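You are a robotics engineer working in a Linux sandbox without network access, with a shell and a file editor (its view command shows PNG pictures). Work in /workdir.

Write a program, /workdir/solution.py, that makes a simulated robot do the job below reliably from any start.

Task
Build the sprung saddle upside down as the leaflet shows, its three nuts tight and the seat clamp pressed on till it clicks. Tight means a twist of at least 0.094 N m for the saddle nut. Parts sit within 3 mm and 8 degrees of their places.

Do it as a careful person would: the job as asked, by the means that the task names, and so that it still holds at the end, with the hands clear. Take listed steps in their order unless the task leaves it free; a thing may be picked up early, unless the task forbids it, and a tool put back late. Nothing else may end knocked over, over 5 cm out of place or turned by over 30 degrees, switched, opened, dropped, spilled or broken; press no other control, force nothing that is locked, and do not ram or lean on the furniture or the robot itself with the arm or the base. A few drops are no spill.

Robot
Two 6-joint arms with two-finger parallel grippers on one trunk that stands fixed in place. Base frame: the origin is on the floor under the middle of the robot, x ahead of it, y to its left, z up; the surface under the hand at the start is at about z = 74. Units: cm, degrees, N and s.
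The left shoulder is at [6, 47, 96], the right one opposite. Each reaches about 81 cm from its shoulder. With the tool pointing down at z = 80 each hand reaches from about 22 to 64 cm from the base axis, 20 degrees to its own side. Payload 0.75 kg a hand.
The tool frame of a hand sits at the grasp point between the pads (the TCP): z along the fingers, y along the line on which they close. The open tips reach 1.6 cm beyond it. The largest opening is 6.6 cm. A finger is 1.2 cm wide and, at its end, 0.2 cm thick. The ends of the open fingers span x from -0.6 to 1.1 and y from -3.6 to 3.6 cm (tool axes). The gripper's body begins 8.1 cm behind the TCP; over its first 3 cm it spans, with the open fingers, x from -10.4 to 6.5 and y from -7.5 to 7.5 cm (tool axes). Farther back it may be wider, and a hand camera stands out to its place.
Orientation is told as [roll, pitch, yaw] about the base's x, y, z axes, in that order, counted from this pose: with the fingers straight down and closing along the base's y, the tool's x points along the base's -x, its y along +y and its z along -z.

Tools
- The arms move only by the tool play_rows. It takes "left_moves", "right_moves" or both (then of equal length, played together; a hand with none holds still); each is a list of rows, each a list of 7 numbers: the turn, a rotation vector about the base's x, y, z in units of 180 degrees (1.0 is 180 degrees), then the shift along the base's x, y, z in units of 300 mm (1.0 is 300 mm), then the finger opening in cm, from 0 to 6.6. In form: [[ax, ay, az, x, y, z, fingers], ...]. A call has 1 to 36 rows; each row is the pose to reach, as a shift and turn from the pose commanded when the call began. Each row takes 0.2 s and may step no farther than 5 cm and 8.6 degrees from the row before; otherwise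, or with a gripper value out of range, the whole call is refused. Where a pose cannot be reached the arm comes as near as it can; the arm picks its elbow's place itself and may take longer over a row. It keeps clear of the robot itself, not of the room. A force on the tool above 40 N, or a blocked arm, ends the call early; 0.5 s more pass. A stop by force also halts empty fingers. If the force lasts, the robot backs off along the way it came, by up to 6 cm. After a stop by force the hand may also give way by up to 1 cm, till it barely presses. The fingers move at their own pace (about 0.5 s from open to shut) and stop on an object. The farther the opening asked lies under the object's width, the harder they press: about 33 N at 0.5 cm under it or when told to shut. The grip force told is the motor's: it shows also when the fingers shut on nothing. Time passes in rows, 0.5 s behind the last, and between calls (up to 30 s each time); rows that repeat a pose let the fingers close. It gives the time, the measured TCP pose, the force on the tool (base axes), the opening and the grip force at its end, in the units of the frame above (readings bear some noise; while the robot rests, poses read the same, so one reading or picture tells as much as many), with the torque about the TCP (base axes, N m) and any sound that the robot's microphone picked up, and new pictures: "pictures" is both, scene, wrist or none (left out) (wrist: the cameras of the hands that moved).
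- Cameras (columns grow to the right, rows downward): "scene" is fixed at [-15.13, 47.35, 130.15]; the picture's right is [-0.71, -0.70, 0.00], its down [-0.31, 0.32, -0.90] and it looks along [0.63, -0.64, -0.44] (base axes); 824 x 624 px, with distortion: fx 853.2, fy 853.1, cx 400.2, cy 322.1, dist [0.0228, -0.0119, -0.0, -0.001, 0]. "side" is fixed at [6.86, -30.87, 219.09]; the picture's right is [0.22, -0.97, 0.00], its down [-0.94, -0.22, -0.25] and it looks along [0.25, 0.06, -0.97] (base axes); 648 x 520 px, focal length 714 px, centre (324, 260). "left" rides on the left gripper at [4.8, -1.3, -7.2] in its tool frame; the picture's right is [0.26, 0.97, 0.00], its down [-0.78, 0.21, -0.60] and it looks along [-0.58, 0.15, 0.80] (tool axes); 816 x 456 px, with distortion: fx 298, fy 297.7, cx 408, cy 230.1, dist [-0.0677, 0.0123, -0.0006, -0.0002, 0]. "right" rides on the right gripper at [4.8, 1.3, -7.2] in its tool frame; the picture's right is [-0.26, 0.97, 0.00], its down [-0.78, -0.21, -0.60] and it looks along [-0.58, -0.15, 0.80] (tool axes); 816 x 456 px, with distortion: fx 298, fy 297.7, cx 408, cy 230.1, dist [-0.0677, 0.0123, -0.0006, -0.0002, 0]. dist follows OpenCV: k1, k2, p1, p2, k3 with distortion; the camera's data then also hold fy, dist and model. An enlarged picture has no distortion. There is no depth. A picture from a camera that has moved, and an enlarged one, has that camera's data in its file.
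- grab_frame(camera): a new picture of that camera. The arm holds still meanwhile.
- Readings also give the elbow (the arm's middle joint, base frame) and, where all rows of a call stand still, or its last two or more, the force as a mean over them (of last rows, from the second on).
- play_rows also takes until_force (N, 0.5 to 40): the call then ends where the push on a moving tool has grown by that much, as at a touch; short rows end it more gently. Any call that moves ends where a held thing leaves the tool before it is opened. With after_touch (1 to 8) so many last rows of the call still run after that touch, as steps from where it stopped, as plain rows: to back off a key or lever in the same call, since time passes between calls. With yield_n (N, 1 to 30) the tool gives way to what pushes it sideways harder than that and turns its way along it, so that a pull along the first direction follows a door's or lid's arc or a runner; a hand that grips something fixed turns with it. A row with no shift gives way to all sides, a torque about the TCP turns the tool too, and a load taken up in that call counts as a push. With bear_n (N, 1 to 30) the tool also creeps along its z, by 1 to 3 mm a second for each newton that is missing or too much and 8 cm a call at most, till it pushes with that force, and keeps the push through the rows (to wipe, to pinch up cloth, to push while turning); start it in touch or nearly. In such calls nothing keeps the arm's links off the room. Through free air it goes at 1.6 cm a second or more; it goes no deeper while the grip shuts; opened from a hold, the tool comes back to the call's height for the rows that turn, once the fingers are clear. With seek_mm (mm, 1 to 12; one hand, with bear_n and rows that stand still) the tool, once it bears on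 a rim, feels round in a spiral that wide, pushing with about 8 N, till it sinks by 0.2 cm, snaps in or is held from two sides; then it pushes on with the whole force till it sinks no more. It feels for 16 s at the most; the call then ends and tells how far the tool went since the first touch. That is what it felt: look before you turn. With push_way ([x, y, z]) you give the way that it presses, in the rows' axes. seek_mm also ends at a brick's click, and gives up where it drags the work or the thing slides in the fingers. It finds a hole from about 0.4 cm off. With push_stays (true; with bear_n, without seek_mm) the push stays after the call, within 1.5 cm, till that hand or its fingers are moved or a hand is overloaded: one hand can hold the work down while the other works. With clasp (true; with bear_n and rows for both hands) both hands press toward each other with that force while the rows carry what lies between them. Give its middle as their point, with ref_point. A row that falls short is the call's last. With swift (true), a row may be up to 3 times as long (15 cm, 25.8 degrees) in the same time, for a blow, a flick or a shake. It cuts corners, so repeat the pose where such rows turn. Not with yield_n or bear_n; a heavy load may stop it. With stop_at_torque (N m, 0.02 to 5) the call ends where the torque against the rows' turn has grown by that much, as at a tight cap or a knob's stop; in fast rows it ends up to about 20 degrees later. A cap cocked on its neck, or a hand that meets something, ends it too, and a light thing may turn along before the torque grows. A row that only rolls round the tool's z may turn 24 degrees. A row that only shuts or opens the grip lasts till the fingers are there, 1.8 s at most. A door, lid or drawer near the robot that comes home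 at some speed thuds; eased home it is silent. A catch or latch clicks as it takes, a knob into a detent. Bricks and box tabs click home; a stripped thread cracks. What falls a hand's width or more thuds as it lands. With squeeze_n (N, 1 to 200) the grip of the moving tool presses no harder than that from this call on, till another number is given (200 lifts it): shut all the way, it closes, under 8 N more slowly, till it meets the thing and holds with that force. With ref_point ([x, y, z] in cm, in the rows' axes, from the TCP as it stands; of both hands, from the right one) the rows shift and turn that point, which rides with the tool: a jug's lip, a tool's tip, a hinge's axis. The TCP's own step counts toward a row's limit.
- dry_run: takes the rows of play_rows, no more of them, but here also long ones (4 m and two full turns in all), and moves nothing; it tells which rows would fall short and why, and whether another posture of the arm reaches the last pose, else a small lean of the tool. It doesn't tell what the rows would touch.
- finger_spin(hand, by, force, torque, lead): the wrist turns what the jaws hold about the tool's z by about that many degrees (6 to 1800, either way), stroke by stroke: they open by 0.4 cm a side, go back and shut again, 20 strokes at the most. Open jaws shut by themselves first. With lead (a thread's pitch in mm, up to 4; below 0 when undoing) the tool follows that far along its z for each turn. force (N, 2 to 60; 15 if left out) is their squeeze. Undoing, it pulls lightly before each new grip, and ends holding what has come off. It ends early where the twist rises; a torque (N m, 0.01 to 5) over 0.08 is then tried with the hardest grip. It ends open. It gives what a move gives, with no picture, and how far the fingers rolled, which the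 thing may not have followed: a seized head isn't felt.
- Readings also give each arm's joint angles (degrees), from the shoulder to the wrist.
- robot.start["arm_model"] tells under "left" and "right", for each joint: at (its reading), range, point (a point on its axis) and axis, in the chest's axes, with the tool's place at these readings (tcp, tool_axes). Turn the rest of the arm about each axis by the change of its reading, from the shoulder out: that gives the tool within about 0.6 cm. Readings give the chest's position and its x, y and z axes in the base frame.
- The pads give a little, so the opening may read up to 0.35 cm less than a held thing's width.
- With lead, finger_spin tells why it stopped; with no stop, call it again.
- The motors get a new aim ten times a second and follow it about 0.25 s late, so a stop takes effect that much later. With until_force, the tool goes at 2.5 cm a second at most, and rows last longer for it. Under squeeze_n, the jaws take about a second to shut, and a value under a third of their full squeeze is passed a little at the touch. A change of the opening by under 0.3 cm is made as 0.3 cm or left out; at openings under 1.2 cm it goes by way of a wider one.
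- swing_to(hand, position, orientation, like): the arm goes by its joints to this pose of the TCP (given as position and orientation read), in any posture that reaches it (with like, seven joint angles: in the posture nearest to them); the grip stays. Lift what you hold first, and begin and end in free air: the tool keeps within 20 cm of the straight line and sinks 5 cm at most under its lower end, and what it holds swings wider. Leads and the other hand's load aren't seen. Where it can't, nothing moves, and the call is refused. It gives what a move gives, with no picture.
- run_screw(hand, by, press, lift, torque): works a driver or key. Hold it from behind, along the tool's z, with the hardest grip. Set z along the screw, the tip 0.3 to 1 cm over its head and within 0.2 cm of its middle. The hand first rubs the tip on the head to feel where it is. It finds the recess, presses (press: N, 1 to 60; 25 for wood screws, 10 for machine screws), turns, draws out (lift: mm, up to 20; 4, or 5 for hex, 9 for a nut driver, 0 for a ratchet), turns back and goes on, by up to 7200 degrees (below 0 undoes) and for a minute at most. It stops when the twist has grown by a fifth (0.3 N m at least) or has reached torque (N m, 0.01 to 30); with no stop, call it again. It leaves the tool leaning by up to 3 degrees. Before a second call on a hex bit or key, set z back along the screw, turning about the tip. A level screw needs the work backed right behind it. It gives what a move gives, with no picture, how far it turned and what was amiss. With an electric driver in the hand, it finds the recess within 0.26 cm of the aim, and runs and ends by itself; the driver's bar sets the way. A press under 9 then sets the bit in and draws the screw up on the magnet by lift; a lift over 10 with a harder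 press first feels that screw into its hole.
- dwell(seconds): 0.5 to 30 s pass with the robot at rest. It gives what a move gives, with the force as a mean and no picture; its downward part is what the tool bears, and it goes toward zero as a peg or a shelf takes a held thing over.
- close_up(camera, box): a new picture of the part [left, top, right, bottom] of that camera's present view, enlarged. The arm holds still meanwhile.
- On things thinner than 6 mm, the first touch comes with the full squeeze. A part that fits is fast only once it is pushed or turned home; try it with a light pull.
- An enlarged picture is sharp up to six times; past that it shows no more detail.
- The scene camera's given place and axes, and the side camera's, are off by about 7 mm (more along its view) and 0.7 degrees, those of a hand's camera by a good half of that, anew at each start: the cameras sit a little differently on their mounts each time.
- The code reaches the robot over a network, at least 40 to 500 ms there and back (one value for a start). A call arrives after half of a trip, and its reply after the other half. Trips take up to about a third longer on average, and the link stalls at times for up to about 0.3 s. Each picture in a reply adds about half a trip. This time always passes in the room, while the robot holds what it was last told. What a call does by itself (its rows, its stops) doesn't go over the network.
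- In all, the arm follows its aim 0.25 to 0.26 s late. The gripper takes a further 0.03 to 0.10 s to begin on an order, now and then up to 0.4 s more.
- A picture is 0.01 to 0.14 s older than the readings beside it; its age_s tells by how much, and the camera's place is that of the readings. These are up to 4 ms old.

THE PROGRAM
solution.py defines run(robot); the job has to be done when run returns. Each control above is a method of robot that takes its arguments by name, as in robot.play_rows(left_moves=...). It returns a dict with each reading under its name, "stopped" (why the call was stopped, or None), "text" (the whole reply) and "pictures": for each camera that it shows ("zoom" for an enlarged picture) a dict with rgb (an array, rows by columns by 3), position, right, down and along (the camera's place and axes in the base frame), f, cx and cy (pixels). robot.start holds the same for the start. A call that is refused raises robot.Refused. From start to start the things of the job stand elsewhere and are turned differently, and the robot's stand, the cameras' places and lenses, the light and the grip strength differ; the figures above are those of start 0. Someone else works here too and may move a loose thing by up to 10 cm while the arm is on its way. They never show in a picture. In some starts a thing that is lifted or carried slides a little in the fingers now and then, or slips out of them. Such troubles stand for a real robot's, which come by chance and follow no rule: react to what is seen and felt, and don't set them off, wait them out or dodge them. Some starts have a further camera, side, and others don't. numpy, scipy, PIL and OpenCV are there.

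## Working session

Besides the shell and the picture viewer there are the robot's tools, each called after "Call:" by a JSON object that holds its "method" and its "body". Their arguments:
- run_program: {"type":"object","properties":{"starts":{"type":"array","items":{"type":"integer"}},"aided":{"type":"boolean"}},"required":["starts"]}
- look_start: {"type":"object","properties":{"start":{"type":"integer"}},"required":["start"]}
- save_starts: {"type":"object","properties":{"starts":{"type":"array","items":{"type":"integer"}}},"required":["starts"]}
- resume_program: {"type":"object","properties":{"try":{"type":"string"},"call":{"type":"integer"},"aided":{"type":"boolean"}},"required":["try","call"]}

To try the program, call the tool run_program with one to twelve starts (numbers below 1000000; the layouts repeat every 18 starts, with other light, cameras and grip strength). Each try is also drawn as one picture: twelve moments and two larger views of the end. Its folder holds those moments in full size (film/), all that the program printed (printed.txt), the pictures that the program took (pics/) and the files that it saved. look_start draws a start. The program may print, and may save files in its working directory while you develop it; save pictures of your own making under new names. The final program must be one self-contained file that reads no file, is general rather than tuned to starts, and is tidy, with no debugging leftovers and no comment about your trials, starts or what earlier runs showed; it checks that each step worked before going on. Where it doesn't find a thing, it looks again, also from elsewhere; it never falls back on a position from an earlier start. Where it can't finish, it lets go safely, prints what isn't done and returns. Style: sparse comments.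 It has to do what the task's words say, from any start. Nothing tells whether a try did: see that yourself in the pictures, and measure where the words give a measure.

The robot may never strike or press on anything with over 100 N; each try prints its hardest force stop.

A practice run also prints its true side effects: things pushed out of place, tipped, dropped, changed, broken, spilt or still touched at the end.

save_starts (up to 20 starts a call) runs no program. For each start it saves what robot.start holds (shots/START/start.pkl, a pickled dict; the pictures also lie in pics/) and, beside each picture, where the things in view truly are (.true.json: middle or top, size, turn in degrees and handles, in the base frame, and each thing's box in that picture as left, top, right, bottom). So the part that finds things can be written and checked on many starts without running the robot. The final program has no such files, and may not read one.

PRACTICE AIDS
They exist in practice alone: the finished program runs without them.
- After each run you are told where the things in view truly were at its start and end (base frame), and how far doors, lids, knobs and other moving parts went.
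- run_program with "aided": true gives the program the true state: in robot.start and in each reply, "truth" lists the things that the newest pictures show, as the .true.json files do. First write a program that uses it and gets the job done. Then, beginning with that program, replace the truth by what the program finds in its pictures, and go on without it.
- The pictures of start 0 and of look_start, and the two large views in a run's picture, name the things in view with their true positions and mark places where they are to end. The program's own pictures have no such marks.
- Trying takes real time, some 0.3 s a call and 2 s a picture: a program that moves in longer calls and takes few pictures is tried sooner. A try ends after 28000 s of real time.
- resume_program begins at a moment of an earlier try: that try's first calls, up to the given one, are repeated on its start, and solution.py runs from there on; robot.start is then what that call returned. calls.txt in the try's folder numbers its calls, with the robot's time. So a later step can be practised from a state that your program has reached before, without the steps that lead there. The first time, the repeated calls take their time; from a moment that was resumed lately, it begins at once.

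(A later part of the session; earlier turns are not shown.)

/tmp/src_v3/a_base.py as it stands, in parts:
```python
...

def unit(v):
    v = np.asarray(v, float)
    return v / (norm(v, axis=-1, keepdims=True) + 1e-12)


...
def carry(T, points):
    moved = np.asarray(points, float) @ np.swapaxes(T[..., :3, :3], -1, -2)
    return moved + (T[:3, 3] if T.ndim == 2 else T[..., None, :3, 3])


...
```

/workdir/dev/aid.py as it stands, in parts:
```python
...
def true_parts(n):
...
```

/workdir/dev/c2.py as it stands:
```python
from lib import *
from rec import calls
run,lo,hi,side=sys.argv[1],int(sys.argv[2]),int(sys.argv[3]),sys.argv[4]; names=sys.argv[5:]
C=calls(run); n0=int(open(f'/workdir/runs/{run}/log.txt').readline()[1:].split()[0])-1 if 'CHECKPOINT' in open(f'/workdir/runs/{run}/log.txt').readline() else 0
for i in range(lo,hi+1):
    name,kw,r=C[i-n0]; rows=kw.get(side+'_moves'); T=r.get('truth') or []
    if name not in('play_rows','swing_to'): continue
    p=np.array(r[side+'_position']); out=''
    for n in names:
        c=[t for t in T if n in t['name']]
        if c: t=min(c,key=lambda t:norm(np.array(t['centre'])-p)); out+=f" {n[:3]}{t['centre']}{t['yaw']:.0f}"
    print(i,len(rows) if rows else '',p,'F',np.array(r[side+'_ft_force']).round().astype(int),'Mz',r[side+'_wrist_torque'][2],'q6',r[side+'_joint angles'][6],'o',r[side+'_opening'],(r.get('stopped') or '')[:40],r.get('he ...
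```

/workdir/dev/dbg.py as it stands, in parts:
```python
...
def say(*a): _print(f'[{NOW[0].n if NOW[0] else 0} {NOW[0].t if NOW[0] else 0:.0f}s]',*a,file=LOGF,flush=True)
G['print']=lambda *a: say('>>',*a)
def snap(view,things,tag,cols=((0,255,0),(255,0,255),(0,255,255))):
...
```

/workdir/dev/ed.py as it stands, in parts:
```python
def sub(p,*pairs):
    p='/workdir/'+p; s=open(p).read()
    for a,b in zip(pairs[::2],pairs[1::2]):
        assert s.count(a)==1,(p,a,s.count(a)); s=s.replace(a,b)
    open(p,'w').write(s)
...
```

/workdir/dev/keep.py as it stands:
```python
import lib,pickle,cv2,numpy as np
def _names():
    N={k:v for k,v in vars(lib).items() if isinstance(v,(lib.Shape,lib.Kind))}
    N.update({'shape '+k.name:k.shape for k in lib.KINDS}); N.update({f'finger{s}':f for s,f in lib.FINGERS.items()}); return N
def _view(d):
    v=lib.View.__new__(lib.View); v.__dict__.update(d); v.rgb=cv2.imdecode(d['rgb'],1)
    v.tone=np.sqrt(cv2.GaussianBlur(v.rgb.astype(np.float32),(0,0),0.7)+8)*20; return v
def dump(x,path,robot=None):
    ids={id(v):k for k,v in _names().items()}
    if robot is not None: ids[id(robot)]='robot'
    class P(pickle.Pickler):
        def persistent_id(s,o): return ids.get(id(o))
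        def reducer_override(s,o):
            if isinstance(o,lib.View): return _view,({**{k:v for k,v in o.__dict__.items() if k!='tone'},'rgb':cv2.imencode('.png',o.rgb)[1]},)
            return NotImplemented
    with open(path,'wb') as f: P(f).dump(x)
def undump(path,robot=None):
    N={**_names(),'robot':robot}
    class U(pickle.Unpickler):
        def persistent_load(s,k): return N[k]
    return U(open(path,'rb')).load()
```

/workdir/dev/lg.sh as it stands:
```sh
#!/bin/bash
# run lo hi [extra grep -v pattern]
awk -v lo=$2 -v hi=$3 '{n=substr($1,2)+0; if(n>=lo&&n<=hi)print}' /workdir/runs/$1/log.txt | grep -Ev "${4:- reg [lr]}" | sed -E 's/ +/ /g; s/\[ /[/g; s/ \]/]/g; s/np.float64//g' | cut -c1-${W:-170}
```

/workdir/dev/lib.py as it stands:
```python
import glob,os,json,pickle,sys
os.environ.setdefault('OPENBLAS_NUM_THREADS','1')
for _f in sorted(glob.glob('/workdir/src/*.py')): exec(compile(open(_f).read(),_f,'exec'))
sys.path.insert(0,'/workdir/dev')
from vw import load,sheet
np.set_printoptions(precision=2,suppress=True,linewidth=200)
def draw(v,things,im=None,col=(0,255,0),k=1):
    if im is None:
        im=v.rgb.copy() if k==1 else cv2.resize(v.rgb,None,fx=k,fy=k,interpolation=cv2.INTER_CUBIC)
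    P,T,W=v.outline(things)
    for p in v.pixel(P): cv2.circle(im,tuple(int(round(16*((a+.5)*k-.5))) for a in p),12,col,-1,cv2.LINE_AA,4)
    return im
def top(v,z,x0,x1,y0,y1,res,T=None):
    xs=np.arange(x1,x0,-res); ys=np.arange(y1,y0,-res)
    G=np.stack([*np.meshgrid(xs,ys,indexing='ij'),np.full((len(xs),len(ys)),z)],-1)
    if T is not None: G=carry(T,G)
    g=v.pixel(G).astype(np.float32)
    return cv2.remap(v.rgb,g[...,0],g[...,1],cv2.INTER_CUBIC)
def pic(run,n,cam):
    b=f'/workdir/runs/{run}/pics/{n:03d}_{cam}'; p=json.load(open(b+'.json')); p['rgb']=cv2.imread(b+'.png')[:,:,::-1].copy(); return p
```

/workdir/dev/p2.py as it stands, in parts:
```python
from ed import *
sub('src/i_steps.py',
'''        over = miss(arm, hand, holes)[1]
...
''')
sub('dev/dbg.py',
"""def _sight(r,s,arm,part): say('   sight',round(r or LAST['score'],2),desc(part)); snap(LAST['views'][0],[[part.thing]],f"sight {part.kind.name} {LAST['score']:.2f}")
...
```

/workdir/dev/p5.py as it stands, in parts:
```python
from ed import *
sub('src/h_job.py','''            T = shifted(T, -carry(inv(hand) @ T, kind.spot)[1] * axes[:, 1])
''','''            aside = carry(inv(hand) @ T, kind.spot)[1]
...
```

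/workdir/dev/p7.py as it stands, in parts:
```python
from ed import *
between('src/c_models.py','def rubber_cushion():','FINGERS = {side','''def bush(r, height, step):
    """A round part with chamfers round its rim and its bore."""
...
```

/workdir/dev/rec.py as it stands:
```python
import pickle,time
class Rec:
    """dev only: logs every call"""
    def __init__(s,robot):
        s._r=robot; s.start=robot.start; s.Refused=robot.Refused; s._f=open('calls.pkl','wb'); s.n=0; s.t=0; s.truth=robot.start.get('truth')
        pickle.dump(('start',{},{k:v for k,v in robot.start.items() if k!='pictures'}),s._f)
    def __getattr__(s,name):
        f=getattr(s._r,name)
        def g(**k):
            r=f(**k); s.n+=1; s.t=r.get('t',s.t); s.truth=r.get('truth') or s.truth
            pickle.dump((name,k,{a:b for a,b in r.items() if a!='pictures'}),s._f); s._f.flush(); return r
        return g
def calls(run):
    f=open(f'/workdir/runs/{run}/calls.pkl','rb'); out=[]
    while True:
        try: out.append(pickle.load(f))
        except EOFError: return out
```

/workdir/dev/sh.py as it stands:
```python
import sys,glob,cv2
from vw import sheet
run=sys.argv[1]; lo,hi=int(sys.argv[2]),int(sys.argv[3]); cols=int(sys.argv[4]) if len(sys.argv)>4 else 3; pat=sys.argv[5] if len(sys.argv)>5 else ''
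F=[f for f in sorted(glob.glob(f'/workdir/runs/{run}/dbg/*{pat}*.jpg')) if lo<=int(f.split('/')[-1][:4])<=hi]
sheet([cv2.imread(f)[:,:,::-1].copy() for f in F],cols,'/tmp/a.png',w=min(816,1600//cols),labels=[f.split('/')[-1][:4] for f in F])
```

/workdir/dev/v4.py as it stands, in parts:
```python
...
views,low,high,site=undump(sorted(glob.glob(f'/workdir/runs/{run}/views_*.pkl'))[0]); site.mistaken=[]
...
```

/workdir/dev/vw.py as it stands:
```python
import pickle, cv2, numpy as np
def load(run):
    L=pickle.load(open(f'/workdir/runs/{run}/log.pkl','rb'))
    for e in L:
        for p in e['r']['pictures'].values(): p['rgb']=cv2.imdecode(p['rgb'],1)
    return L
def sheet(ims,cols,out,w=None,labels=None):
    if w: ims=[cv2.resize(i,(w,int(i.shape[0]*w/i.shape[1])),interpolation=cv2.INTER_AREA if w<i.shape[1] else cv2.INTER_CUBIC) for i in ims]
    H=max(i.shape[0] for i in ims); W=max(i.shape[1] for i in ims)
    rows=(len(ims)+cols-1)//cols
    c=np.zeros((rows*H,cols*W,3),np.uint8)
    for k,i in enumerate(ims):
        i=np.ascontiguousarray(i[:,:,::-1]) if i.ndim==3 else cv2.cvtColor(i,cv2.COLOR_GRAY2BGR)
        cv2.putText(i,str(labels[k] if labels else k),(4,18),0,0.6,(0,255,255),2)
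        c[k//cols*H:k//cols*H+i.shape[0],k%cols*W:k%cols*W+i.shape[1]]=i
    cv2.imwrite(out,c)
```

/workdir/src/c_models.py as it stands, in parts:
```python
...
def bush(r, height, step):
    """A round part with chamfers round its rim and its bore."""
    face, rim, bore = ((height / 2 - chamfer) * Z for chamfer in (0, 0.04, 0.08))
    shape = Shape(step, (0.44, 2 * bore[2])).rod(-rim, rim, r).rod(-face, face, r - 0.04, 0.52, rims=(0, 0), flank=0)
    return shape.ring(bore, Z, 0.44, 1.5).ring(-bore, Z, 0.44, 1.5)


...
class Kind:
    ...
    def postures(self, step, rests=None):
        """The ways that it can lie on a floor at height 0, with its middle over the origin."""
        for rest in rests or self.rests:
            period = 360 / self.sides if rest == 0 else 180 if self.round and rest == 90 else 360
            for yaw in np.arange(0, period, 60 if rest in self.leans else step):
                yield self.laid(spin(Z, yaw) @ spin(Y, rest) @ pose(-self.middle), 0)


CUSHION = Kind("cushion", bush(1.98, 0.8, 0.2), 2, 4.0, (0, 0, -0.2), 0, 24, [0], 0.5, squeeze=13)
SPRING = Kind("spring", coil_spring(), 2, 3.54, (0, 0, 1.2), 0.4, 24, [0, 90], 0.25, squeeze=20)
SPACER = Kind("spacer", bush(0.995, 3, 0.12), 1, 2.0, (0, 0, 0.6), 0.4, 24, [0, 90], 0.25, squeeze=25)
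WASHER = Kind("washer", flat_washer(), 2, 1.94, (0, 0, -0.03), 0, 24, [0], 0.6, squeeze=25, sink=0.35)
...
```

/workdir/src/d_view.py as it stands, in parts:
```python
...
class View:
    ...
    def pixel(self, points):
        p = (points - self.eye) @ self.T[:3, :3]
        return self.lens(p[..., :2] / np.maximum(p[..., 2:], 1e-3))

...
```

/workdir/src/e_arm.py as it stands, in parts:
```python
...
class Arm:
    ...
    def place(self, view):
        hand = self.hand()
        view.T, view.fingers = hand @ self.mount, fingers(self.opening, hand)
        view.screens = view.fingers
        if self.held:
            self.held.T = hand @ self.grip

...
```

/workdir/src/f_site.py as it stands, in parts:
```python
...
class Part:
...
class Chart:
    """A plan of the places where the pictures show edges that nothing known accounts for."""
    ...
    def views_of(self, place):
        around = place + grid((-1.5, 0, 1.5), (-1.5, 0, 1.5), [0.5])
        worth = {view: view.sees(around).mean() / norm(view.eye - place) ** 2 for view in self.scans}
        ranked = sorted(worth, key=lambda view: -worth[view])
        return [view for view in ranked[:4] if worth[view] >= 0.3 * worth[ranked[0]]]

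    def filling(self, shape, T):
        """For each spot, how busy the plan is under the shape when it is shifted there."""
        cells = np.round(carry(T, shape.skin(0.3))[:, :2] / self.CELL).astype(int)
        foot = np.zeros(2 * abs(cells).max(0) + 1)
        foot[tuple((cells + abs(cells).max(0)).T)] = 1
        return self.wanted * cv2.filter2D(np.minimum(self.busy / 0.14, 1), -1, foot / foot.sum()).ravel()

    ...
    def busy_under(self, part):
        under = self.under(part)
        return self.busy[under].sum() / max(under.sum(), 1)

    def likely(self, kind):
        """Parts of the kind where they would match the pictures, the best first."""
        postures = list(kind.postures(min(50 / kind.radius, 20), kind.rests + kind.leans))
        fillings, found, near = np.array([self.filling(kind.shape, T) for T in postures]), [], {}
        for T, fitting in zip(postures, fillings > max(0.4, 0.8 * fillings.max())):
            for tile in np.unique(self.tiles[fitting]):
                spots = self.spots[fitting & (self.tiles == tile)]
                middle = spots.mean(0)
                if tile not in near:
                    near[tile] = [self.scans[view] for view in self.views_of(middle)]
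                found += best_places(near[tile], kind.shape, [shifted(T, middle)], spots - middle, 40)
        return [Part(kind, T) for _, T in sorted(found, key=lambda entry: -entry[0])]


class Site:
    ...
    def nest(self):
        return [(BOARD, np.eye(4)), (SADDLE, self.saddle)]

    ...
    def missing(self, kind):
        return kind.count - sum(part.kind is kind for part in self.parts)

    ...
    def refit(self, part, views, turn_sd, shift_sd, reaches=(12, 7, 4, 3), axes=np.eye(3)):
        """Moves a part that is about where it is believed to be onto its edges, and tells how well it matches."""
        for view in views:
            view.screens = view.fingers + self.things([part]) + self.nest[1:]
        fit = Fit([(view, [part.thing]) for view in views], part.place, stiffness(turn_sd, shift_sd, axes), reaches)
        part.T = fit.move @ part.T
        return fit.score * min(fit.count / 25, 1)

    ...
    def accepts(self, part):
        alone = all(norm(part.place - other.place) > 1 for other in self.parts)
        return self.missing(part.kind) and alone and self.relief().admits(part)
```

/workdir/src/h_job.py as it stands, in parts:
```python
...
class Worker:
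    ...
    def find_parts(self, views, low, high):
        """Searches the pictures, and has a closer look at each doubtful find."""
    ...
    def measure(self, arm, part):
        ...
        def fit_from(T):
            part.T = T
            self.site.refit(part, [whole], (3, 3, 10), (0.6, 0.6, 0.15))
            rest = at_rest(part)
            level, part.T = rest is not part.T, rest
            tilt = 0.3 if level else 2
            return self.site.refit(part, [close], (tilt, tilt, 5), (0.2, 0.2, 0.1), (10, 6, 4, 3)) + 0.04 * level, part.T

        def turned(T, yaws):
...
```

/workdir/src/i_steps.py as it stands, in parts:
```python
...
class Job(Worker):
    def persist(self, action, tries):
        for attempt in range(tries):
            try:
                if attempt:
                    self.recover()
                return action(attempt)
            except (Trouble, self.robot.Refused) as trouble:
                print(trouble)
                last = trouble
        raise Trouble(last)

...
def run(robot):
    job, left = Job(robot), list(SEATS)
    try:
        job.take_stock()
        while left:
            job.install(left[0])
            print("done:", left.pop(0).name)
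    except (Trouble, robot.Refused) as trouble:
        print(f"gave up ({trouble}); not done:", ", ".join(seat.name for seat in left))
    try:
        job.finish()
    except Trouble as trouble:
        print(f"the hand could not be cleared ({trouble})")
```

```bash
cd /workdir/dev; cat > p8.py <<'E'
from ed import *
sub('src/c_models.py','bush(1.98, 0.8, 0.2)','bush(1.99, 0.8, 0.2)','bush(0.995, 3, 0.12)','bush(1.0, 3, 0.12)')
sub('src/h_job.py','''            tilt = 0.3 if level else 2
            return self.site.refit(part, [close], (tilt, tilt, 5), (0.2, 0.2, 0.1), (10, 6, 4, 3)) + 0.04 * level, part.T
''','''            tilt, rise = (0.3, 0.03) if level else (2, 0.1)
            score = self.site.refit(part, [close], (tilt, tilt, 5), (0.2, 0.2, rise), (10, 6, 4, 3))
            return score + 0.04 * level, part.T
''')
E
python p8.py; python e1.py sight | cut -c1-200; cat v3.py; cat v4.py
```

```text
021_start4/0802_sight.pkl seat clamp 0.1 [22.98 19.14 -0.22] -0.4
021_start5/0179_sight.pkl spring 0.43 [ 0.03 -0.02  0.06] -0.1
021_start7/0100_sight.pkl cushion 0.04 [8.83 0.48 0.06] 0.2
021_start7/0496_sight.pkl washer 0.45 [-0.02  0.07 -0.  ] 0.1
cushion 25 score [0.04 0.51 0.68] xy [0.04 0.1  8.85] z [-0.02  0.02  0.04  0.05  0.06] tilt [0.17 0.23 0.25] cpu 0.09
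spring 18 score [0.43 0.58 0.68] xy [0.07 0.13 0.17] z [-0.05 -0.03 -0.01  0.03  0.06] tilt [0.13 0.31 0.34] cpu 0.08
spacer 9 score [0.47 0.58 0.65] xy [0.05 0.07 0.1 ] z [-0.02 -0.    0.02  0.03  0.04] tilt [0.06 0.13 0.17] cpu 0.07
rail frame 5 score [0.66 0.69 0.75] xy [0.07 0.07 0.08] z [0.05 0.08 0.12 0.14 0.14] tilt [0.41 0.74 0.8 ] cpu 0.1
washer 12 score [0.45 0.48 0.57] xy [0.06 0.07 0.08] z [-0.03 -0.02 -0.    0.01  0.02] tilt [0.06 0.09 0.1 ] cpu 0.14
nut 9 score [0.62 0.63 0.68] xy [0.04 0.05 0.06] z [0.01 0.01 0.02 0.02 0.03] tilt [0.04 0.08 0.09] cpu 0.1
seat clamp 6 score [0.1  0.36 0.64] xy [ 0.07 14.99 29.9 ] z [-0.22 -0.14  0.01  0.02  0.03] tilt [0.14 0.31 0.4 ] cpu 0.12
from aid import *
from keep import *
import time
verbose='-v' in sys.argv
for run in [a for a in sys.argv[1:] if a[0]!='-']:
    views,low,high,site=undump(sorted(glob.glob(f'/workdir/runs/{run}/views_*.pkl'),key=lambda f:int(f.split('_')[-1][:-4]))[0])
    site.mistaken=[]; t=time.process_time(); site.find_parts(views,low,high); t=time.process_time()-t
    P=true_parts(int(run.split('start')[1]))[0]; out=[]
    for k in KINDS:
        true=[carry(Ts[0],k.middle) for kk,Ts in P if kk is k]
        S=[(s,p) for s,p in site.scored if p.kind is k]
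        good=[max([s for s,p in S if norm(p.place-c)<.45],default=0) for c in true]
        bad=max([(s,p) for s,p in S if all(norm(p.place-c)>=.45 for c in true)],default=(0,None),key=lambda e:e[0])
        ok=sum(any(norm(p.place-c)<.45 for p in site.parts if p.kind is k) for c in true)==k.count
        out.append(f"{k.name[:3]}{'' if ok else '!!'} {min(good,default=0):.2f}/{bad[0]:.2f}"+(f'@{bad[1].place.round().astype(int)}' if bad[0]>.36 and verbose else ''))
    print(run,f'{t:.0f}s',' '.join(out),flush=True)
from aid import *
from keep import *
import cProfile,pstats
run,kind=sys.argv[1],globals()[sys.argv[2]]
views,low,high,site=undump(sorted(glob.glob(f'/workdir/runs/{run}/views_*.pkl'))[0]); site.mistaken=[]
for v in views: v.screens=v.fingers+[(LEAFLET,site.leaflet)]+site.nest[1:]
ch=Chart(views,site.nest,low,high,False); L=ch.likely(kind); rel=site.relief()
true=[Ts for k,Ts in true_parts(int(run.split('start')[1]))[0] if k is kind]
print(len(L))
for Ts in true[:1]:
    c=carry(Ts[0],kind.middle); print(c,[(i,p.place-c,round(yaw_of(p.T)),round(angle(p.T[:3,2],Z)),rel.admits(p)) for i,p in enumerate(L) if norm(p.place-c)<1.2][:4])
    near=ch.views_of(c); ims=[]
    for T in Ts[1:2]:
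        p=Part(kind,T); site.refit(p,near,8,.5,(8,6,4)); print(yaw_of(T),site.refit(p,near,5,.2,(4,3)),p.place-c,angle(p.T[:3,2],Z))
        for v in near:
            x,y=v.pixel(c).astype(int); im=draw(v,[p.thing],k=4); ims.append(cv2.getRectSubPix(im,(380,300),(4.*x,4.*y)))
sheet(ims,4,'/tmp/a.png')
if len(sys.argv)>3:
    cProfile.run('site.find_parts(views,low,high)','/tmp/prof'); pstats.Stats('/tmp/prof').sort_stats('cumtime').print_stats(16)
```

```bash
cd /workdir/dev; cat > v3.py <<'E'
from aid import *
from keep import *
import time
for run in sys.argv[1:]:
    views,low,high,site=undump(sorted(glob.glob(f'/workdir/runs/{run}/views_*.pkl'),key=lambda f:int(f.split('_')[-1][:-4]))[0])
    site.mistaken=[]; site.last_lost=None; t=time.process_time(); D=site.find_parts(views,low,high); t=time.process_time()-t
    P=true_parts(int(run.split('start')[1]))[0]
    ok=lambda p:any(k is p.kind and norm(p.place-carry(Ts[0],k.middle))<.5 for k,Ts in P)
    out=['SURE WRONG '+p.kind.name for p in site.parts if not ok(p)]
    for p in D:
        if site.accepts(p):
            out.append(p.kind.name+('' if ok(p) else f'(false {p.place.round()})'))
            if ok(p): site.parts.append(p)
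    print(run,f'{t:.0f}s',out,'missing',[k.name for k in KINDS if site.missing(k)],flush=True)
E
python v3.py 021_start{0,1,3,4,5} > /tmp/o1 2>&1 & python v3.py 021_start7 020_start{13,2,6,8} 2>&1 | tail; wait; cat /tmp/o1
```

```text
021_start7 11s ['spring', 'nut', 'seat clamp', 'nut', 'nut'] missing ['cushion']
020_start13 10s ['nut', 'nut', 'nut'] missing []
020_start2 12s ['spring', 'seat clamp', 'nut', 'nut', 'nut'] missing []
020_start6 12s ['nut', 'nut', 'nut', 'spring'] missing []
020_start8 14s [] missing []
021_start0 14s ['spring', 'nut', 'seat clamp'] missing []
021_start1 15s ['seat clamp', 'nut', 'spring'] missing []
021_start3 11s ['spring', 'spring', 'seat clamp'] missing []
021_start4 17s ['nut', 'rail frame', 'seat clamp(false [14.  1. 76.])', 'seat clamp'] missing []
021_start5 13s ['nut', 'seat clamp', 'spring'] missing []
```

```bash
cd /workdir/dev; cat > /tmp/q.py <<'E'
import sys; sys.path.insert(0,'/workdir/dev')
from aid import *
from keep import *
run='021_start7'
views,low,high,site=undump(sorted(glob.glob(f'/workdir/runs/{run}/views_*.pkl'),key=lambda f:int(f.split('_')[-1][:-4]))[0]); site.mistaken=[]; site.last_lost=None
for v in views: v.screens=v.fingers+[(LEAFLET,site.leaflet)]+site.nest[1:]
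ch=Chart(views,site.nest,low,high,False); ims=[]
T0=next(CUSHION.postures(20)); F=ch.filling(CUSHION.shape,T0); print('max',F.max())
for k,Ts in true_parts(7)[0]:
    if k is CUSHION:
        c=carry(Ts[0],k.middle); i=norm(ch.spots[:,:2]-c[:2],axis=1).argmin(); near=ch.views_of(c); p=Part(k,Ts[0]); site.refit(p,near,8,.5,(8,6,4))
        print(c,F[i],site.refit(p,near,5,.2,(4,3)),ch.busy_under(p))
        for v in near:
            x,y=v.pixel(c).astype(int); ims.append(cv2.getRectSubPix(draw(v,[p.thing],k=4),(380,300),(4.*x,4.*y)))
sheet(ims,4,'/tmp/a.png',w=300)
E
python /tmp/q.py
```

```text
max 1.0
[13.9 37.2 74.4] 0.9384200142351382 0.7804398097220002 0.17009089385623236
[ 0.2 18.3 75.3] 0.764076389928533 0.7484226367592662 0.1131914492434044
```

View /tmp/a.png

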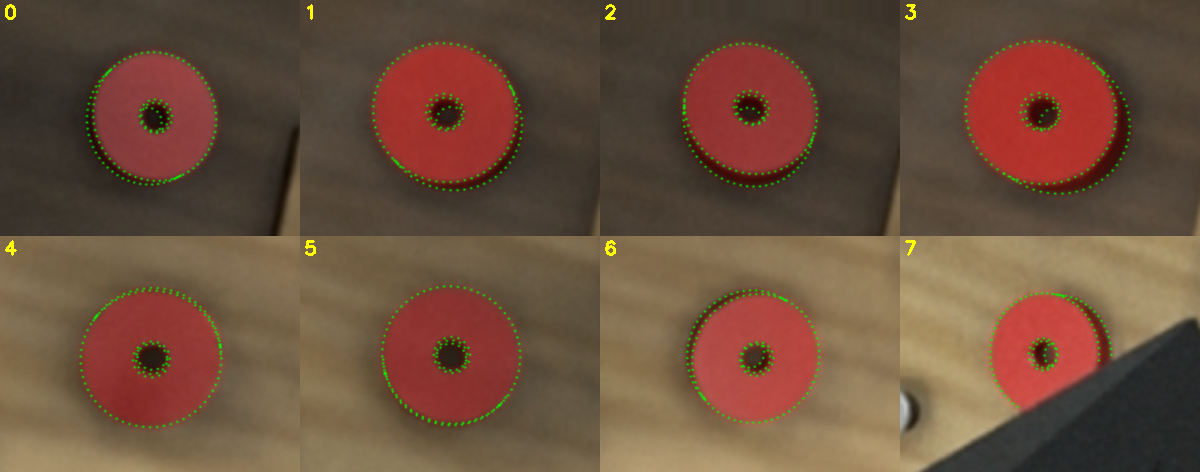

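```bash
cd /workdir/dev; cat > p9.py <<'E'
from ed import *
sub('src/f_site.py','fillings > max(0.4, 0.8 * fillings.max())','fillings > max(0.3, (0.5 if kind.flat else 0.75) * fillings.max())')
sub('src/i_steps.py','''    except (Trouble, robot.Refused) as trouble:
        print(f"gave up''','''    except FAULTS + (robot.Refused,) as trouble:
        print(f"gave up''',
'''            except (Trouble, self.robot.Refused) as trouble:''','''            except FAULTS + (self.robot.Refused,) as trouble:''')
sub('src/a_base.py','''def unit(v):''','''FAULTS = Trouble, ValueError, LookupError, ArithmeticError


def unit(v):''')
sub('dev/dbg.py',"G['print']=lambda *a: say('>>',*a)","G['print']=lambda *a: say('>>',*a,*([traceback.format_exc()] if sys.exc_info()[0] and not issubclass(sys.exc_info()[0],Trouble) else []))")
E
python p9.py; python v3.py 021_start{0,1,3,4,5} > /tmp/o1 2>&1 & python v3.py 021_start7 020_start{13,2,6,8} 2>&1 | tail; wait; cat /tmp/o1; rm -rf /tmp/src_v4; cp -r ../src /tmp/src_v4
```

```text
021_start7 14s ['spring', 'nut', 'seat clamp', 'nut', 'nut'] missing []
020_start13 17s ['nut', 'nut'] missing []
020_start2 16s ['spring', 'seat clamp', 'nut', 'nut', 'nut'] missing []
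020_start6 16s ['nut', 'nut', 'nut', 'spring'] missing []
020_start8 18s [] missing []
021_start0 19s ['spring', 'nut', 'seat clamp'] missing []
021_start1 20s ['seat clamp', 'nut', 'spring'] missing []
021_start3 14s ['spring', 'spring', 'seat clamp'] missing []
021_start4 22s ['nut', 'rail frame', 'seat clamp(false [14.  0. 76.])', 'seat clamp'] missing []
021_start5 18s ['nut', 'seat clamp', 'spring'] missing []
```

Call:
{"method": "run_program", "body": {"starts": [0,1,3,4,7,11], "aided": true}}

```text
start 0: the program ran to its end; ended at 1682 s after 993 calls; force stops 0; side effects: none; picture: runs/022_start0/film.png
truly, at the start (base frame, cm): spring cushion middle [56.8, 17.6, 74.4], turned 20.0 degrees; coil spring middle [37.9, 12.9, 76.5], turned 81.0 degrees; saddle washer middle [41.0, 7.0, 75.8], turned -90.0 degrees; spring cushion middle [46.1, -0.2, 75.3], turned 178.0 degrees; coil spring middle [53.6, -2.2, 77.4], turned -112.0 degrees; saddle washer middle [41.0, 1.5, 75.8], turned -90.0 degrees; nose spacer middle [29.6, 1.1, 76.4], turned 64.0 degrees; rail frame middle [43.1, -55.3, 75.2], turned -15.0 degrees; saddle nut middle [34.0, 7.0, 76.0], turned -90.0 degrees; saddle nut middle [34.0, 1.5, 76.0], turned -90.0 degrees; saddle nut middle [34.0, -4.0, 76.0], turned -90.0 degrees; seat clamp middle [38.4, -37.5, 76.3], turned 100.0 degrees; saddle top middle [44.1, -21.0, 80.5], turned -90.0 degrees; saddle board middle [44.5, -22.0, 76.4], turned -90.0 degrees
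truly, at the end (base frame, cm): spring cushion middle [51.6, -15.1, 78.9], turned -15.0 degrees; coil spring middle [51.6, -15.2, 81.8], turned 98.0 degrees; saddle washer middle [51.7, -15.2, 85.0], turned -150.0 degrees; spring cushion middle [51.5, -26.8, 78.9], turned 164.0 degrees; coil spring middle [51.5, -26.8, 81.8], turned -112.0 degrees; saddle washer middle [51.6, -26.8, 85.0], turned 165.0 degrees; nose spacer middle [35.6, -20.9, 80.0], turned 80.0 degrees; rail frame middle [43.5, -20.9, 84.0], turned -90.0 degrees; saddle nut middle [32.6, -8.1, 75.2], turned -60.0 degrees; saddle nut middle [51.5, -26.8, 85.5], turned -24.0 degrees; saddle nut middle [51.6, -15.2, 85.5], turned -70.0 degrees; seat clamp middle [38.5, -37.6, 76.4], turned 100.0 degrees; saddle board middle [44.6, -21.9, 76.4], turned -90.0 degrees; saddle top middle [44.0, -20.9, 80.5], turned -90.0 degrees
[94 188s] >> the cushion is not where it was
[290 494s] >> the rail frame is not seen in its place
[456 800s] >> nut on the left stud: tightened with 0.15 N m
[589 1063s] >> nut on the right stud: tightened with 0.16 N m
[624 1120s] >> the nut did not go on
[650 1160s] >> the nut did not go on
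[676 1200s] >> the nut did not go on
[729 1278s] >> the nut did not go on
[755 1318s] >> the nut did not go on
[781 1358s] >> the nut did not go on
[807 1398s] >> the nut did not go on
[853 1468s] >> the nut did not go on
[880 1510s] >> the nut did not go on
[906 1549s] >> the nut did not go on
[933 1591s] >> the nut did not go on
[980 1659s] >> the nut did not go on
[980 1659s] >> gave up (the nut did not go on); not done: nut on the nose stud, seat clamp

start 1: the program ran to its end; ended at 1193 s after 723 calls; force stops 0; side effects: none; picture: runs/022_start1/film.png
truly, at the start (base frame, cm): spring cushion middle [27.0, 22.2, 74.4], turned -61.0 degrees; coil spring middle [60.2, 12.3, 75.7], turned 89.0 degrees; saddle washer middle [36.0, 12.0, 75.8], turned -90.0 degrees; spring cushion middle [36.6, -0.3, 75.3], turned -68.0 degrees; coil spring middle [46.6, 0.6, 77.4], turned 21.0 degrees; saddle washer middle [36.0, 6.5, 75.8], turned -90.0 degrees; nose spacer middle [37.5, -28.9, 76.4], turned 139.0 degrees; rail frame middle [39.5, -46.4, 75.3], turned 128.0 degrees; saddle nut middle [29.0, 12.0, 76.0], turned -90.0 degrees; saddle nut middle [29.0, 6.5, 76.0], turned -90.0 degrees; saddle nut middle [29.0, 1.0, 76.0], turned -90.0 degrees; seat clamp middle [29.5, -29.5, 76.6], turned -90.0 degrees; saddle top middle [39.1, -16.0, 80.5], turned -90.0 degrees; saddle board middle [39.5, -17.0, 76.4], turned -90.0 degrees; saddle leaflet middle [68.8, -13.9, 87.3], turned -92.0 degrees
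truly, at the end (base frame, cm): spring cushion middle [46.9, -10.4, 78.9], turned 103.0 degrees; coil spring middle [46.9, -10.4, 81.8], turned 161.0 degrees; saddle washer middle [46.9, -10.3, 84.9], turned -119.0 degrees; spring cushion middle [46.9, -22.0, 78.9], turned -83.0 degrees; coil spring middle [46.9, -21.9, 81.8], turned -54.0 degrees; saddle washer middle [46.9, -22.0, 84.9], turned -148.0 degrees; nose spacer middle [30.9, -16.2, 80.0], turned 169.0 degrees; rail frame middle [38.9, -16.2, 83.2], turned -90.0 degrees; saddle nut middle [30.9, -16.2, 82.3], turned -165.0 degrees; saddle nut middle [46.9, -22.0, 85.3], turned 170.0 degrees; saddle nut middle [46.9, -10.4, 85.3], turned 67.0 degrees; seat clamp middle [39.5, -16.2, 85.7], turned -91.0 degrees
[448 705s] >> nut on the left stud: tightened with 0.16 N m
[566 921s] >> nut on the right stud: tightened with 0.17 N m
[682 1142s] >> nut on the nose stud: tightened with 0.18 N m

start 3: the program ran to its end; ended at 1888 s after 1247 calls; force stops 0; side effects: none; picture: runs/022_start3/film.png
truly, at the start (base frame, cm): spring cushion middle [39.7, 32.3, 74.4], turned 131.0 degrees; coil spring middle [55.3, 33.3, 76.5], turned -68.0 degrees; saddle washer middle [41.0, 22.0, 75.8], turned -90.0 degrees; spring cushion middle [50.4, 11.5, 75.3], turned 103.0 degrees; coil spring middle [56.1, 8.9, 77.4], turned 86.0 degrees; saddle washer middle [41.0, 16.5, 75.8], turned -90.0 degrees; nose spacer middle [27.5, 19.1, 75.0], turned -90.0 degrees; rail frame middle [41.2, -35.9, 75.4], turned -118.0 degrees; saddle nut middle [34.0, 22.0, 76.0], turned -90.0 degrees; saddle nut middle [34.0, 16.5, 76.0], turned -90.0 degrees; saddle nut middle [34.0, 11.0, 76.0],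 turned -90.0 degrees; seat clamp middle [32.1, -20.6, 76.3], turned 29.0 degrees; saddle top middle [44.1, -6.0, 80.5], turned -90.0 degrees; saddle board middle [44.5, -7.0, 76.4], turned -90.0 degrees; saddle leaflet middle [74.3, 0.4, 87.3], turned -98.0 degrees
truly, at the end (base frame, cm): spring cushion middle [51.0, -11.9, 78.9], turned -52.0 degrees; coil spring middle [50.9, -11.9, 81.8], turned -141.0 degrees; saddle washer middle [51.0, -11.9, 84.9], turned -119.0 degrees; spring cushion middle [51.0, -0.3, 78.9], turned 133.0 degrees; coil spring middle [51.0, -0.3, 81.8], turned 86.0 degrees; saddle washer middle [51.0, -0.4, 84.9], turned -16.0 degrees; nose spacer middle [35.0, -6.0, 80.0], turned -118.0 degrees; rail frame middle [43.0, -6.0, 83.2], turned -90.0 degrees; saddle nut middle [35.0, -6.0, 82.3], turned -58.0 degrees; saddle nut middle [51.0, -11.9, 85.3], turned -107.0 degrees; saddle nut middle [51.0, -0.3, 85.3], turned -131.0 degrees; seat clamp middle [43.6, -6.0, 85.7], turned -90.0 degrees
[75 135s] >> the cushion is not where it was
[871 1223s] >> nut on the left stud: tightened with 0.16 N m
[1021 1500s] >> nut on the right stud: tightened with 0.16 N m
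[1152 1751s] >> nut on the nose stud: tightened with 0.16 N m
[1164 1768s] >> the right arm stopped in row 6 (right hand): the held thing left the tool; the commanded pose is now the measured one

start 4: the program ran to its end; ended at 1411 s after 809 calls; force stops 0; side effects: none; picture: runs/022_start4/film.png
truly, at the start (base frame, cm): spring cushion middle [52.5, 14.2, 75.3], turned 118.0 degrees; coil spring middle [32.0, 23.9, 76.5], turned -108.0 degrees; saddle washer middle [36.0, 12.0, 75.8], turned -90.0 degrees; spring cushion middle [40.4, -1.8, 75.3], turned -21.0 degrees; coil spring middle [50.7, 5.2, 77.4], turned 113.0 degrees; saddle washer middle [36.0, 6.5, 75.8], turned -90.0 degrees; nose spacer middle [22.6, 6.4, 75.0], turned 93.0 degrees; rail frame middle [39.4, -49.5, 75.3], turned -93.0 degrees; saddle nut middle [29.0, 12.0, 76.0], turned -90.0 degrees; saddle nut middle [29.0, 6.5, 76.0], turned -90.0 degrees; saddle nut middle [29.0, 1.0, 76.0], turned -90.0 degrees; seat clamp middle [29.8, -34.9, 76.3], turned -144.0 degrees; saddle top middle [39.1, -16.0, 80.5], turned -90.0 degrees; saddle board middle [39.5, -17.0, 76.4], turned -90.0 degrees; saddle leaflet middle [69.2, -11.3, 87.3], turned -95.0 degrees
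truly, at the end (base frame, cm): spring cushion middle [46.2, -10.3, 78.9], turned 88.0 degrees; coil spring middle [46.2, -10.3, 81.8], turned -94.0 degrees; saddle washer middle [46.2, -10.3, 84.9], turned -140.0 degrees; spring cushion middle [46.2, -21.9, 78.9], turned -50.0 degrees; coil spring middle [46.2, -21.9, 81.8], turned 38.0 degrees; saddle washer middle [46.2, -21.9, 84.9], turned -136.0 degrees; nose spacer middle [30.2, -16.2, 80.0], turned -47.0 degrees; rail frame middle [38.2, -16.2, 83.2], turned -90.0 degrees; saddle nut middle [30.2, -16.2, 82.3], turned 179.0 degrees; saddle nut middle [46.3, -21.9, 85.3], turned -153.0 degrees; saddle nut middle [46.2, -10.3, 85.3], turned -146.0 degrees; seat clamp middle [38.8, -16.2, 85.7], turned -90.0 degrees
[483 798s] >> nut on the left stud: tightened with 0.16 N m
[611 1044s] >> nut on the right stud: tightened with 0.16 N m
[732 1291s] >> nut on the nose stud: tightened with 0.16 N m
[755 1324s] >> the seat clamp is not where it was

start 7: the program ran to its end; ended at 1457 s after 941 calls; force stops 0; side effects: none; picture: runs/022_start7/film.png
truly, at the start (base frame, cm): spring cushion middle [58.4, 25.2, 74.4], turned -173.0 degrees; coil spring middle [42.2, 22.9, 76.5], turned 77.0 degrees; saddle washer middle [41.0, 17.0, 75.8], turned -90.0 degrees; spring cushion middle [44.7, 6.3, 75.3], turned 95.0 degrees; coil spring middle [54.4, 9.9, 77.4], turned 61.0 degrees; saddle washer middle [41.0, 11.5, 75.8], turned -90.0 degrees; nose spacer middle [41.9, -23.7, 76.4], turned -104.0 degrees; rail frame middle [46.7, -44.0, 74.9], turned -8.0 degrees; saddle nut middle [34.0, 17.0, 76.0], turned -90.0 degrees; saddle nut middle [34.0, 11.5, 76.0], turned -90.0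 degrees; saddle nut middle [34.0, 6.0, 76.0], turned -90.0 degrees; seat clamp middle [32.6, -30.8, 76.3], turned -69.0 degrees; saddle top middle [44.1, -11.0, 80.5], turned -90.0 degrees; saddle board middle [44.5, -12.0, 76.4], turned -90.0 degrees
truly, at the end (base frame, cm): spring cushion middle [51.3, -5.5, 78.9], turned 110.0 degrees; coil spring middle [51.3, -17.0, 81.8], turned -12.0 degrees; saddle washer middle [51.4, -5.4, 84.9], turned 172.0 degrees; spring cushion middle [51.2, -17.0, 78.9], turned 95.0 degrees; coil spring middle [51.3, -5.5, 81.8], turned 14.0 degrees; saddle washer middle [51.2, -17.0, 84.9], turned -139.0 degrees; nose spacer middle [35.3, -11.2, 80.0], turned -89.0 degrees; rail frame middle [43.3, -11.2, 83.2], turned -90.0 degrees; saddle nut middle [35.3, -11.2, 82.3], turned 87.0 degrees; saddle nut middle [51.3, -17.1, 85.3], turned -159.0 degrees; saddle nut middle [51.3, -5.5, 85.3], turned -151.0 degrees; seat clamp middle [43.9, -11.2, 85.7], turned -90.0 degrees
[160 252s] >> the spring is not where it was
[601 880s] >> nut on the left stud: tightened with 0.15 N m
[719 1094s] >> nut on the right stud: tightened with 0.16 N m
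[839 1321s] >> nut on the nose stud: tightened with 0.15 N m
[862 1348s] >> the seat clamp is not where it was

start 11: the program ran to its end; ended at 1961 s after 1116 calls; force stops 0; side effects: none; picture: runs/022_start11/film.png
truly, at the start (base frame, cm): spring cushion middle [53.0, 16.5, 75.3], turned -90.0 degrees; coil spring middle [58.2, 22.9, 76.5], turned 77.0 degrees; saddle washer middle [46.0, 17.0, 75.8], turned -90.0 degrees; spring cushion middle [52.2, 3.9, 75.3], turned 2.0 degrees; coil spring middle [59.7, 10.2, 77.4], turned 31.0 degrees; saddle washer middle [46.0, 11.5, 75.8], turned -90.0 degrees; nose spacer middle [32.4, -16.8, 75.0], turned 90.0 degrees; rail frame middle [47.6, -44.1, 75.2], turned -7.0 degrees; saddle nut middle [39.0, 17.0, 76.0], turned -90.0 degrees; saddle nut middle [39.0, 11.5, 76.0], turned -90.0 degrees; saddle nut middle [39.0, 6.0, 76.0], turned -90.0 degrees; seat clamp middle [39.5, -24.5, 76.6], turned -90.0 degrees; saddle top middle [49.1, -11.0, 80.5], turned -90.0 degrees; saddle board middle [49.5, -12.0, 76.4], turned -90.0 degrees
truly, at the end (base frame, cm): spring cushion middle [56.8, -5.4, 78.9], turned -94.0 degrees; coil spring middle [56.6, -16.9, 81.8], turned 10.0 degrees; saddle washer middle [56.9, -5.4, 84.9], turned 23.0 degrees; spring cushion middle [56.5, -17.0, 78.9], turned 46.0 degrees; coil spring middle [56.8, -5.4, 81.8], turned -16.0 degrees; saddle washer middle [56.5, -16.9, 84.9], turned -80.0 degrees; nose spacer middle [40.7, -10.7, 80.0], turned -148.0 degrees; rail frame middle [48.8, -10.9, 83.2], turned -92.0 degrees; saddle nut middle [40.7, -10.7, 82.3], turned 86.0 degrees; saddle nut middle [56.6, -17.0, 85.3], turned -136.0 degrees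; saddle nut middle [56.9, -5.4, 85.3], turned -178.0 degrees; seat clamp middle [49.4, -11.0, 85.7], turned -92.0 degrees
[380 642s] >> the washer did not go on
[778 1293s] >> the fingers missed the nut
[824 1363s] >> nut on the left stud: tightened with 0.17 N m
[944 1608s] >> nut on the right stud: tightened with 0.15 N m
[1068 1880s] >> nut on the nose stud: tightened with 0.19 N m
```

```bash
cd /workdir; dev/lg.sh 022_start0 255 300; cd dev; python c2.py 022_start0 268 296 right "rail frame" | cut -c1-190; python sh.py 022_start0 268 296 3
```

```text
[257 445s] seat 0.85 spacer [-9.06 0.81 80.05] yaw 0 tilt 0.2 err [-0.06 0.01 0.05] yaw 80.0 tilt 0 saddle [-0.24 -0.14] 0.12
[257 445s] >> done: spacer on the nose stud
[258 448s] CHECKPOINT 5 rail frame cpu 43
[260 448s] pick right rail frame [-1.47 -33.33 75.25] yaw 75 tilt 6.8 err [-0.07 -0.03 0.05] yaw -15.0 tilt 7 lean 7 q [-7. 30. 107. -9. 51. -79.]
[263 452s] sight 0.73 sight rail frame [-1.46 -33.34 75.26] yaw 75 tilt 6.9 err [-0.06 -0.04 0.06] yaw -15.0 tilt 7
[264 455s] settled 1 [[0.9, 0.9, 0.9]]
[265 457s] settled 1 [[0.2, -0.5, 0.3]]
[270 462s] grip 0.78 open 5.04 at [0.3 -0.01 1.03] rail frame [-1.62 -33.33 78.22] yaw 75 tilt 7.3 err [-0.02 -0.03 0.12] yaw -15.0 tilt 7
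[274 468s] grip 0.7 open 5.04 at [0.3 -0.01 1.01] rail frame [-1.14 0.61 86.93] yaw -0 tilt 0.5 err [-0.04 0.01 0.03] yaw -90.0 tilt 1
[276 473s] settled 2 [[-0.5, -0.6, -1.7], [-0.4, -0.6, -1.5], [-0.6, -0.8, -0.9]]
[278 473s] grip 0.69 open 5.04 at [0.3 -0.01 1.01] rail frame [-1.15 0.7 85.75] yaw 0 tilt 0.3 err [-0.05 -0. 0.05] yaw -90.0 tilt 1
[281 479s] settled 3 [[-0.2, -0.0, -0.6], [-0.3, -0.0, -0.8], [-0.3, 0.1, -0.6]]
[282 484s] wriggled 0.1 [-0.4 0.1 0.4]
[284 484s] grip 0.67 open 5.04 at [0.3 -0.01 1.01] rail frame [-1.17 0.8 84.69] yaw 0 tilt 0.3 err [-0.07 -0. 0.09] yaw -90.0 tilt 1
[286 489s] lowered to 0.25 [0.21 0.88] [-2.2, -1.3, 5.5]
[290 494s] seat 0.49 rail frame [-1.02 0.85 83.72] yaw -0 tilt 1.9 err [0.08 0.05 -0.38] yaw -90.0 tilt 5 saddle [-0.23 -0.17] 0.16
[290 494s] >> the rail frame is not seen in its place
[290 494s] recover
[296 502s] seat 0.34 rail frame [-1.07 0.83 83.33] yaw 1 tilt 2.5 err [0.03 0.03 -0.77] yaw -90.0 tilt 5 saddle [-0.23 -0.15] 0.22
[296 502s] >> done: rail frame
[297 504s] CHECKPOINT 6 washer on the right stud cpu 45
[299 504s] pick right washer [-3.5 23.54 75.8] yaw 0 tilt 0.0 err [0. 0.04 0.] yaw -90.0 tilt 0 lean 12 q [54. 57. 54. -0. 60. -8.]
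268 7 [ 43.43 -54.32  80.56] F [-1  0 -2] Mz 0.0 q6 -79.4 o 5.04    rai[42.9, -55.3, 78.1]-15
272 17 [ 44.54 -21.76  89.25] F [-4 -3 -4] Mz -0.02 q6 33.5 o 5.04    rai[43.4, -21.4, 86.8]-90
275 5 [ 44.4  -21.59  87.92] F [ 3  2 -1] Mz -0.01 q6 33.1 o 5.04    rai[43.3, -21.3, 85.5]-90
276 4 [ 44.5  -21.64  88.09] F [-1 -1 -3] Mz 0.0 q6 33.2 o 5.04    rai[43.4, -21.3, 85.7]-90
279 4 [ 44.47 -21.59  87.62] F [ 0  0 -2] Mz -0.01 q6 33.4 o 5.04    rai[43.4, -21.3, 85.2]-90
280 4 [ 44.59 -21.55  87.69] F [ 0  0 -3] Mz -0.01 q6 33.4 o 5.04    rai[43.5, -21.2, 85.3]-90
281 4 [ 44.49 -21.56  87.69] F [ 0  0 -2] Mz 0.01 q6 33.3 o 5.04    rai[43.4, -21.2, 85.3]-90
282 22 [ 44.47 -21.54  87.03] F [ 1  2 -2] Mz 0.02 q6 33.4 o 5.04    rai[43.4, -21.2, 84.6]-90
285 6 [ 44.62 -21.44  86.4 ] F [3 2 7] Mz 0.0 q6 33.6 o 5.04    rai[43.4, -21.2, 84.1]-90
286 5 [ 44.62 -21.44  86.37] F [-2 -1  6] Mz 0.02 q6 33.6 o 5.04    rai[43.4, -21.2, 84.0]-90
287 2 [ 44.57 -21.44  86.41] F [-1  0  0] Mz 0.0 q6 33.4 o 6.24    rai[43.4, -21.2, 84.1]-90
288 7 [ 44.65 -21.5   89.36] F [5 3 0] Mz -0.03 q6 33.3 o 6.24    rai[43.4, -21.2, 84.1]-90
291 2 [ 44.66 -21.54  89.35] F [2 1 1] Mz -0.03 q6 33.2 o 6.6    rai[43.4, -21.2, 84.1]-90
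292 4 [ 44.72 -21.51  89.86] F [1 1 0] Mz 0.04 q6 33.7 o 6.6    rai[43.4, -21.2, 84.1]-90
293  [ 44.7  -21.52  89.87] F [-2 -1 -2] Mz -0.01 q6 33.7 o 6.6    rai[43.4, -21.2, 84.1]-90
294 7 [ 43.59 -32.48  92.02] F [-2 -1 -1] Mz -0.01 q6 18.5 o 6.6    rai[43.4, -21.2, 84.1]-90
```

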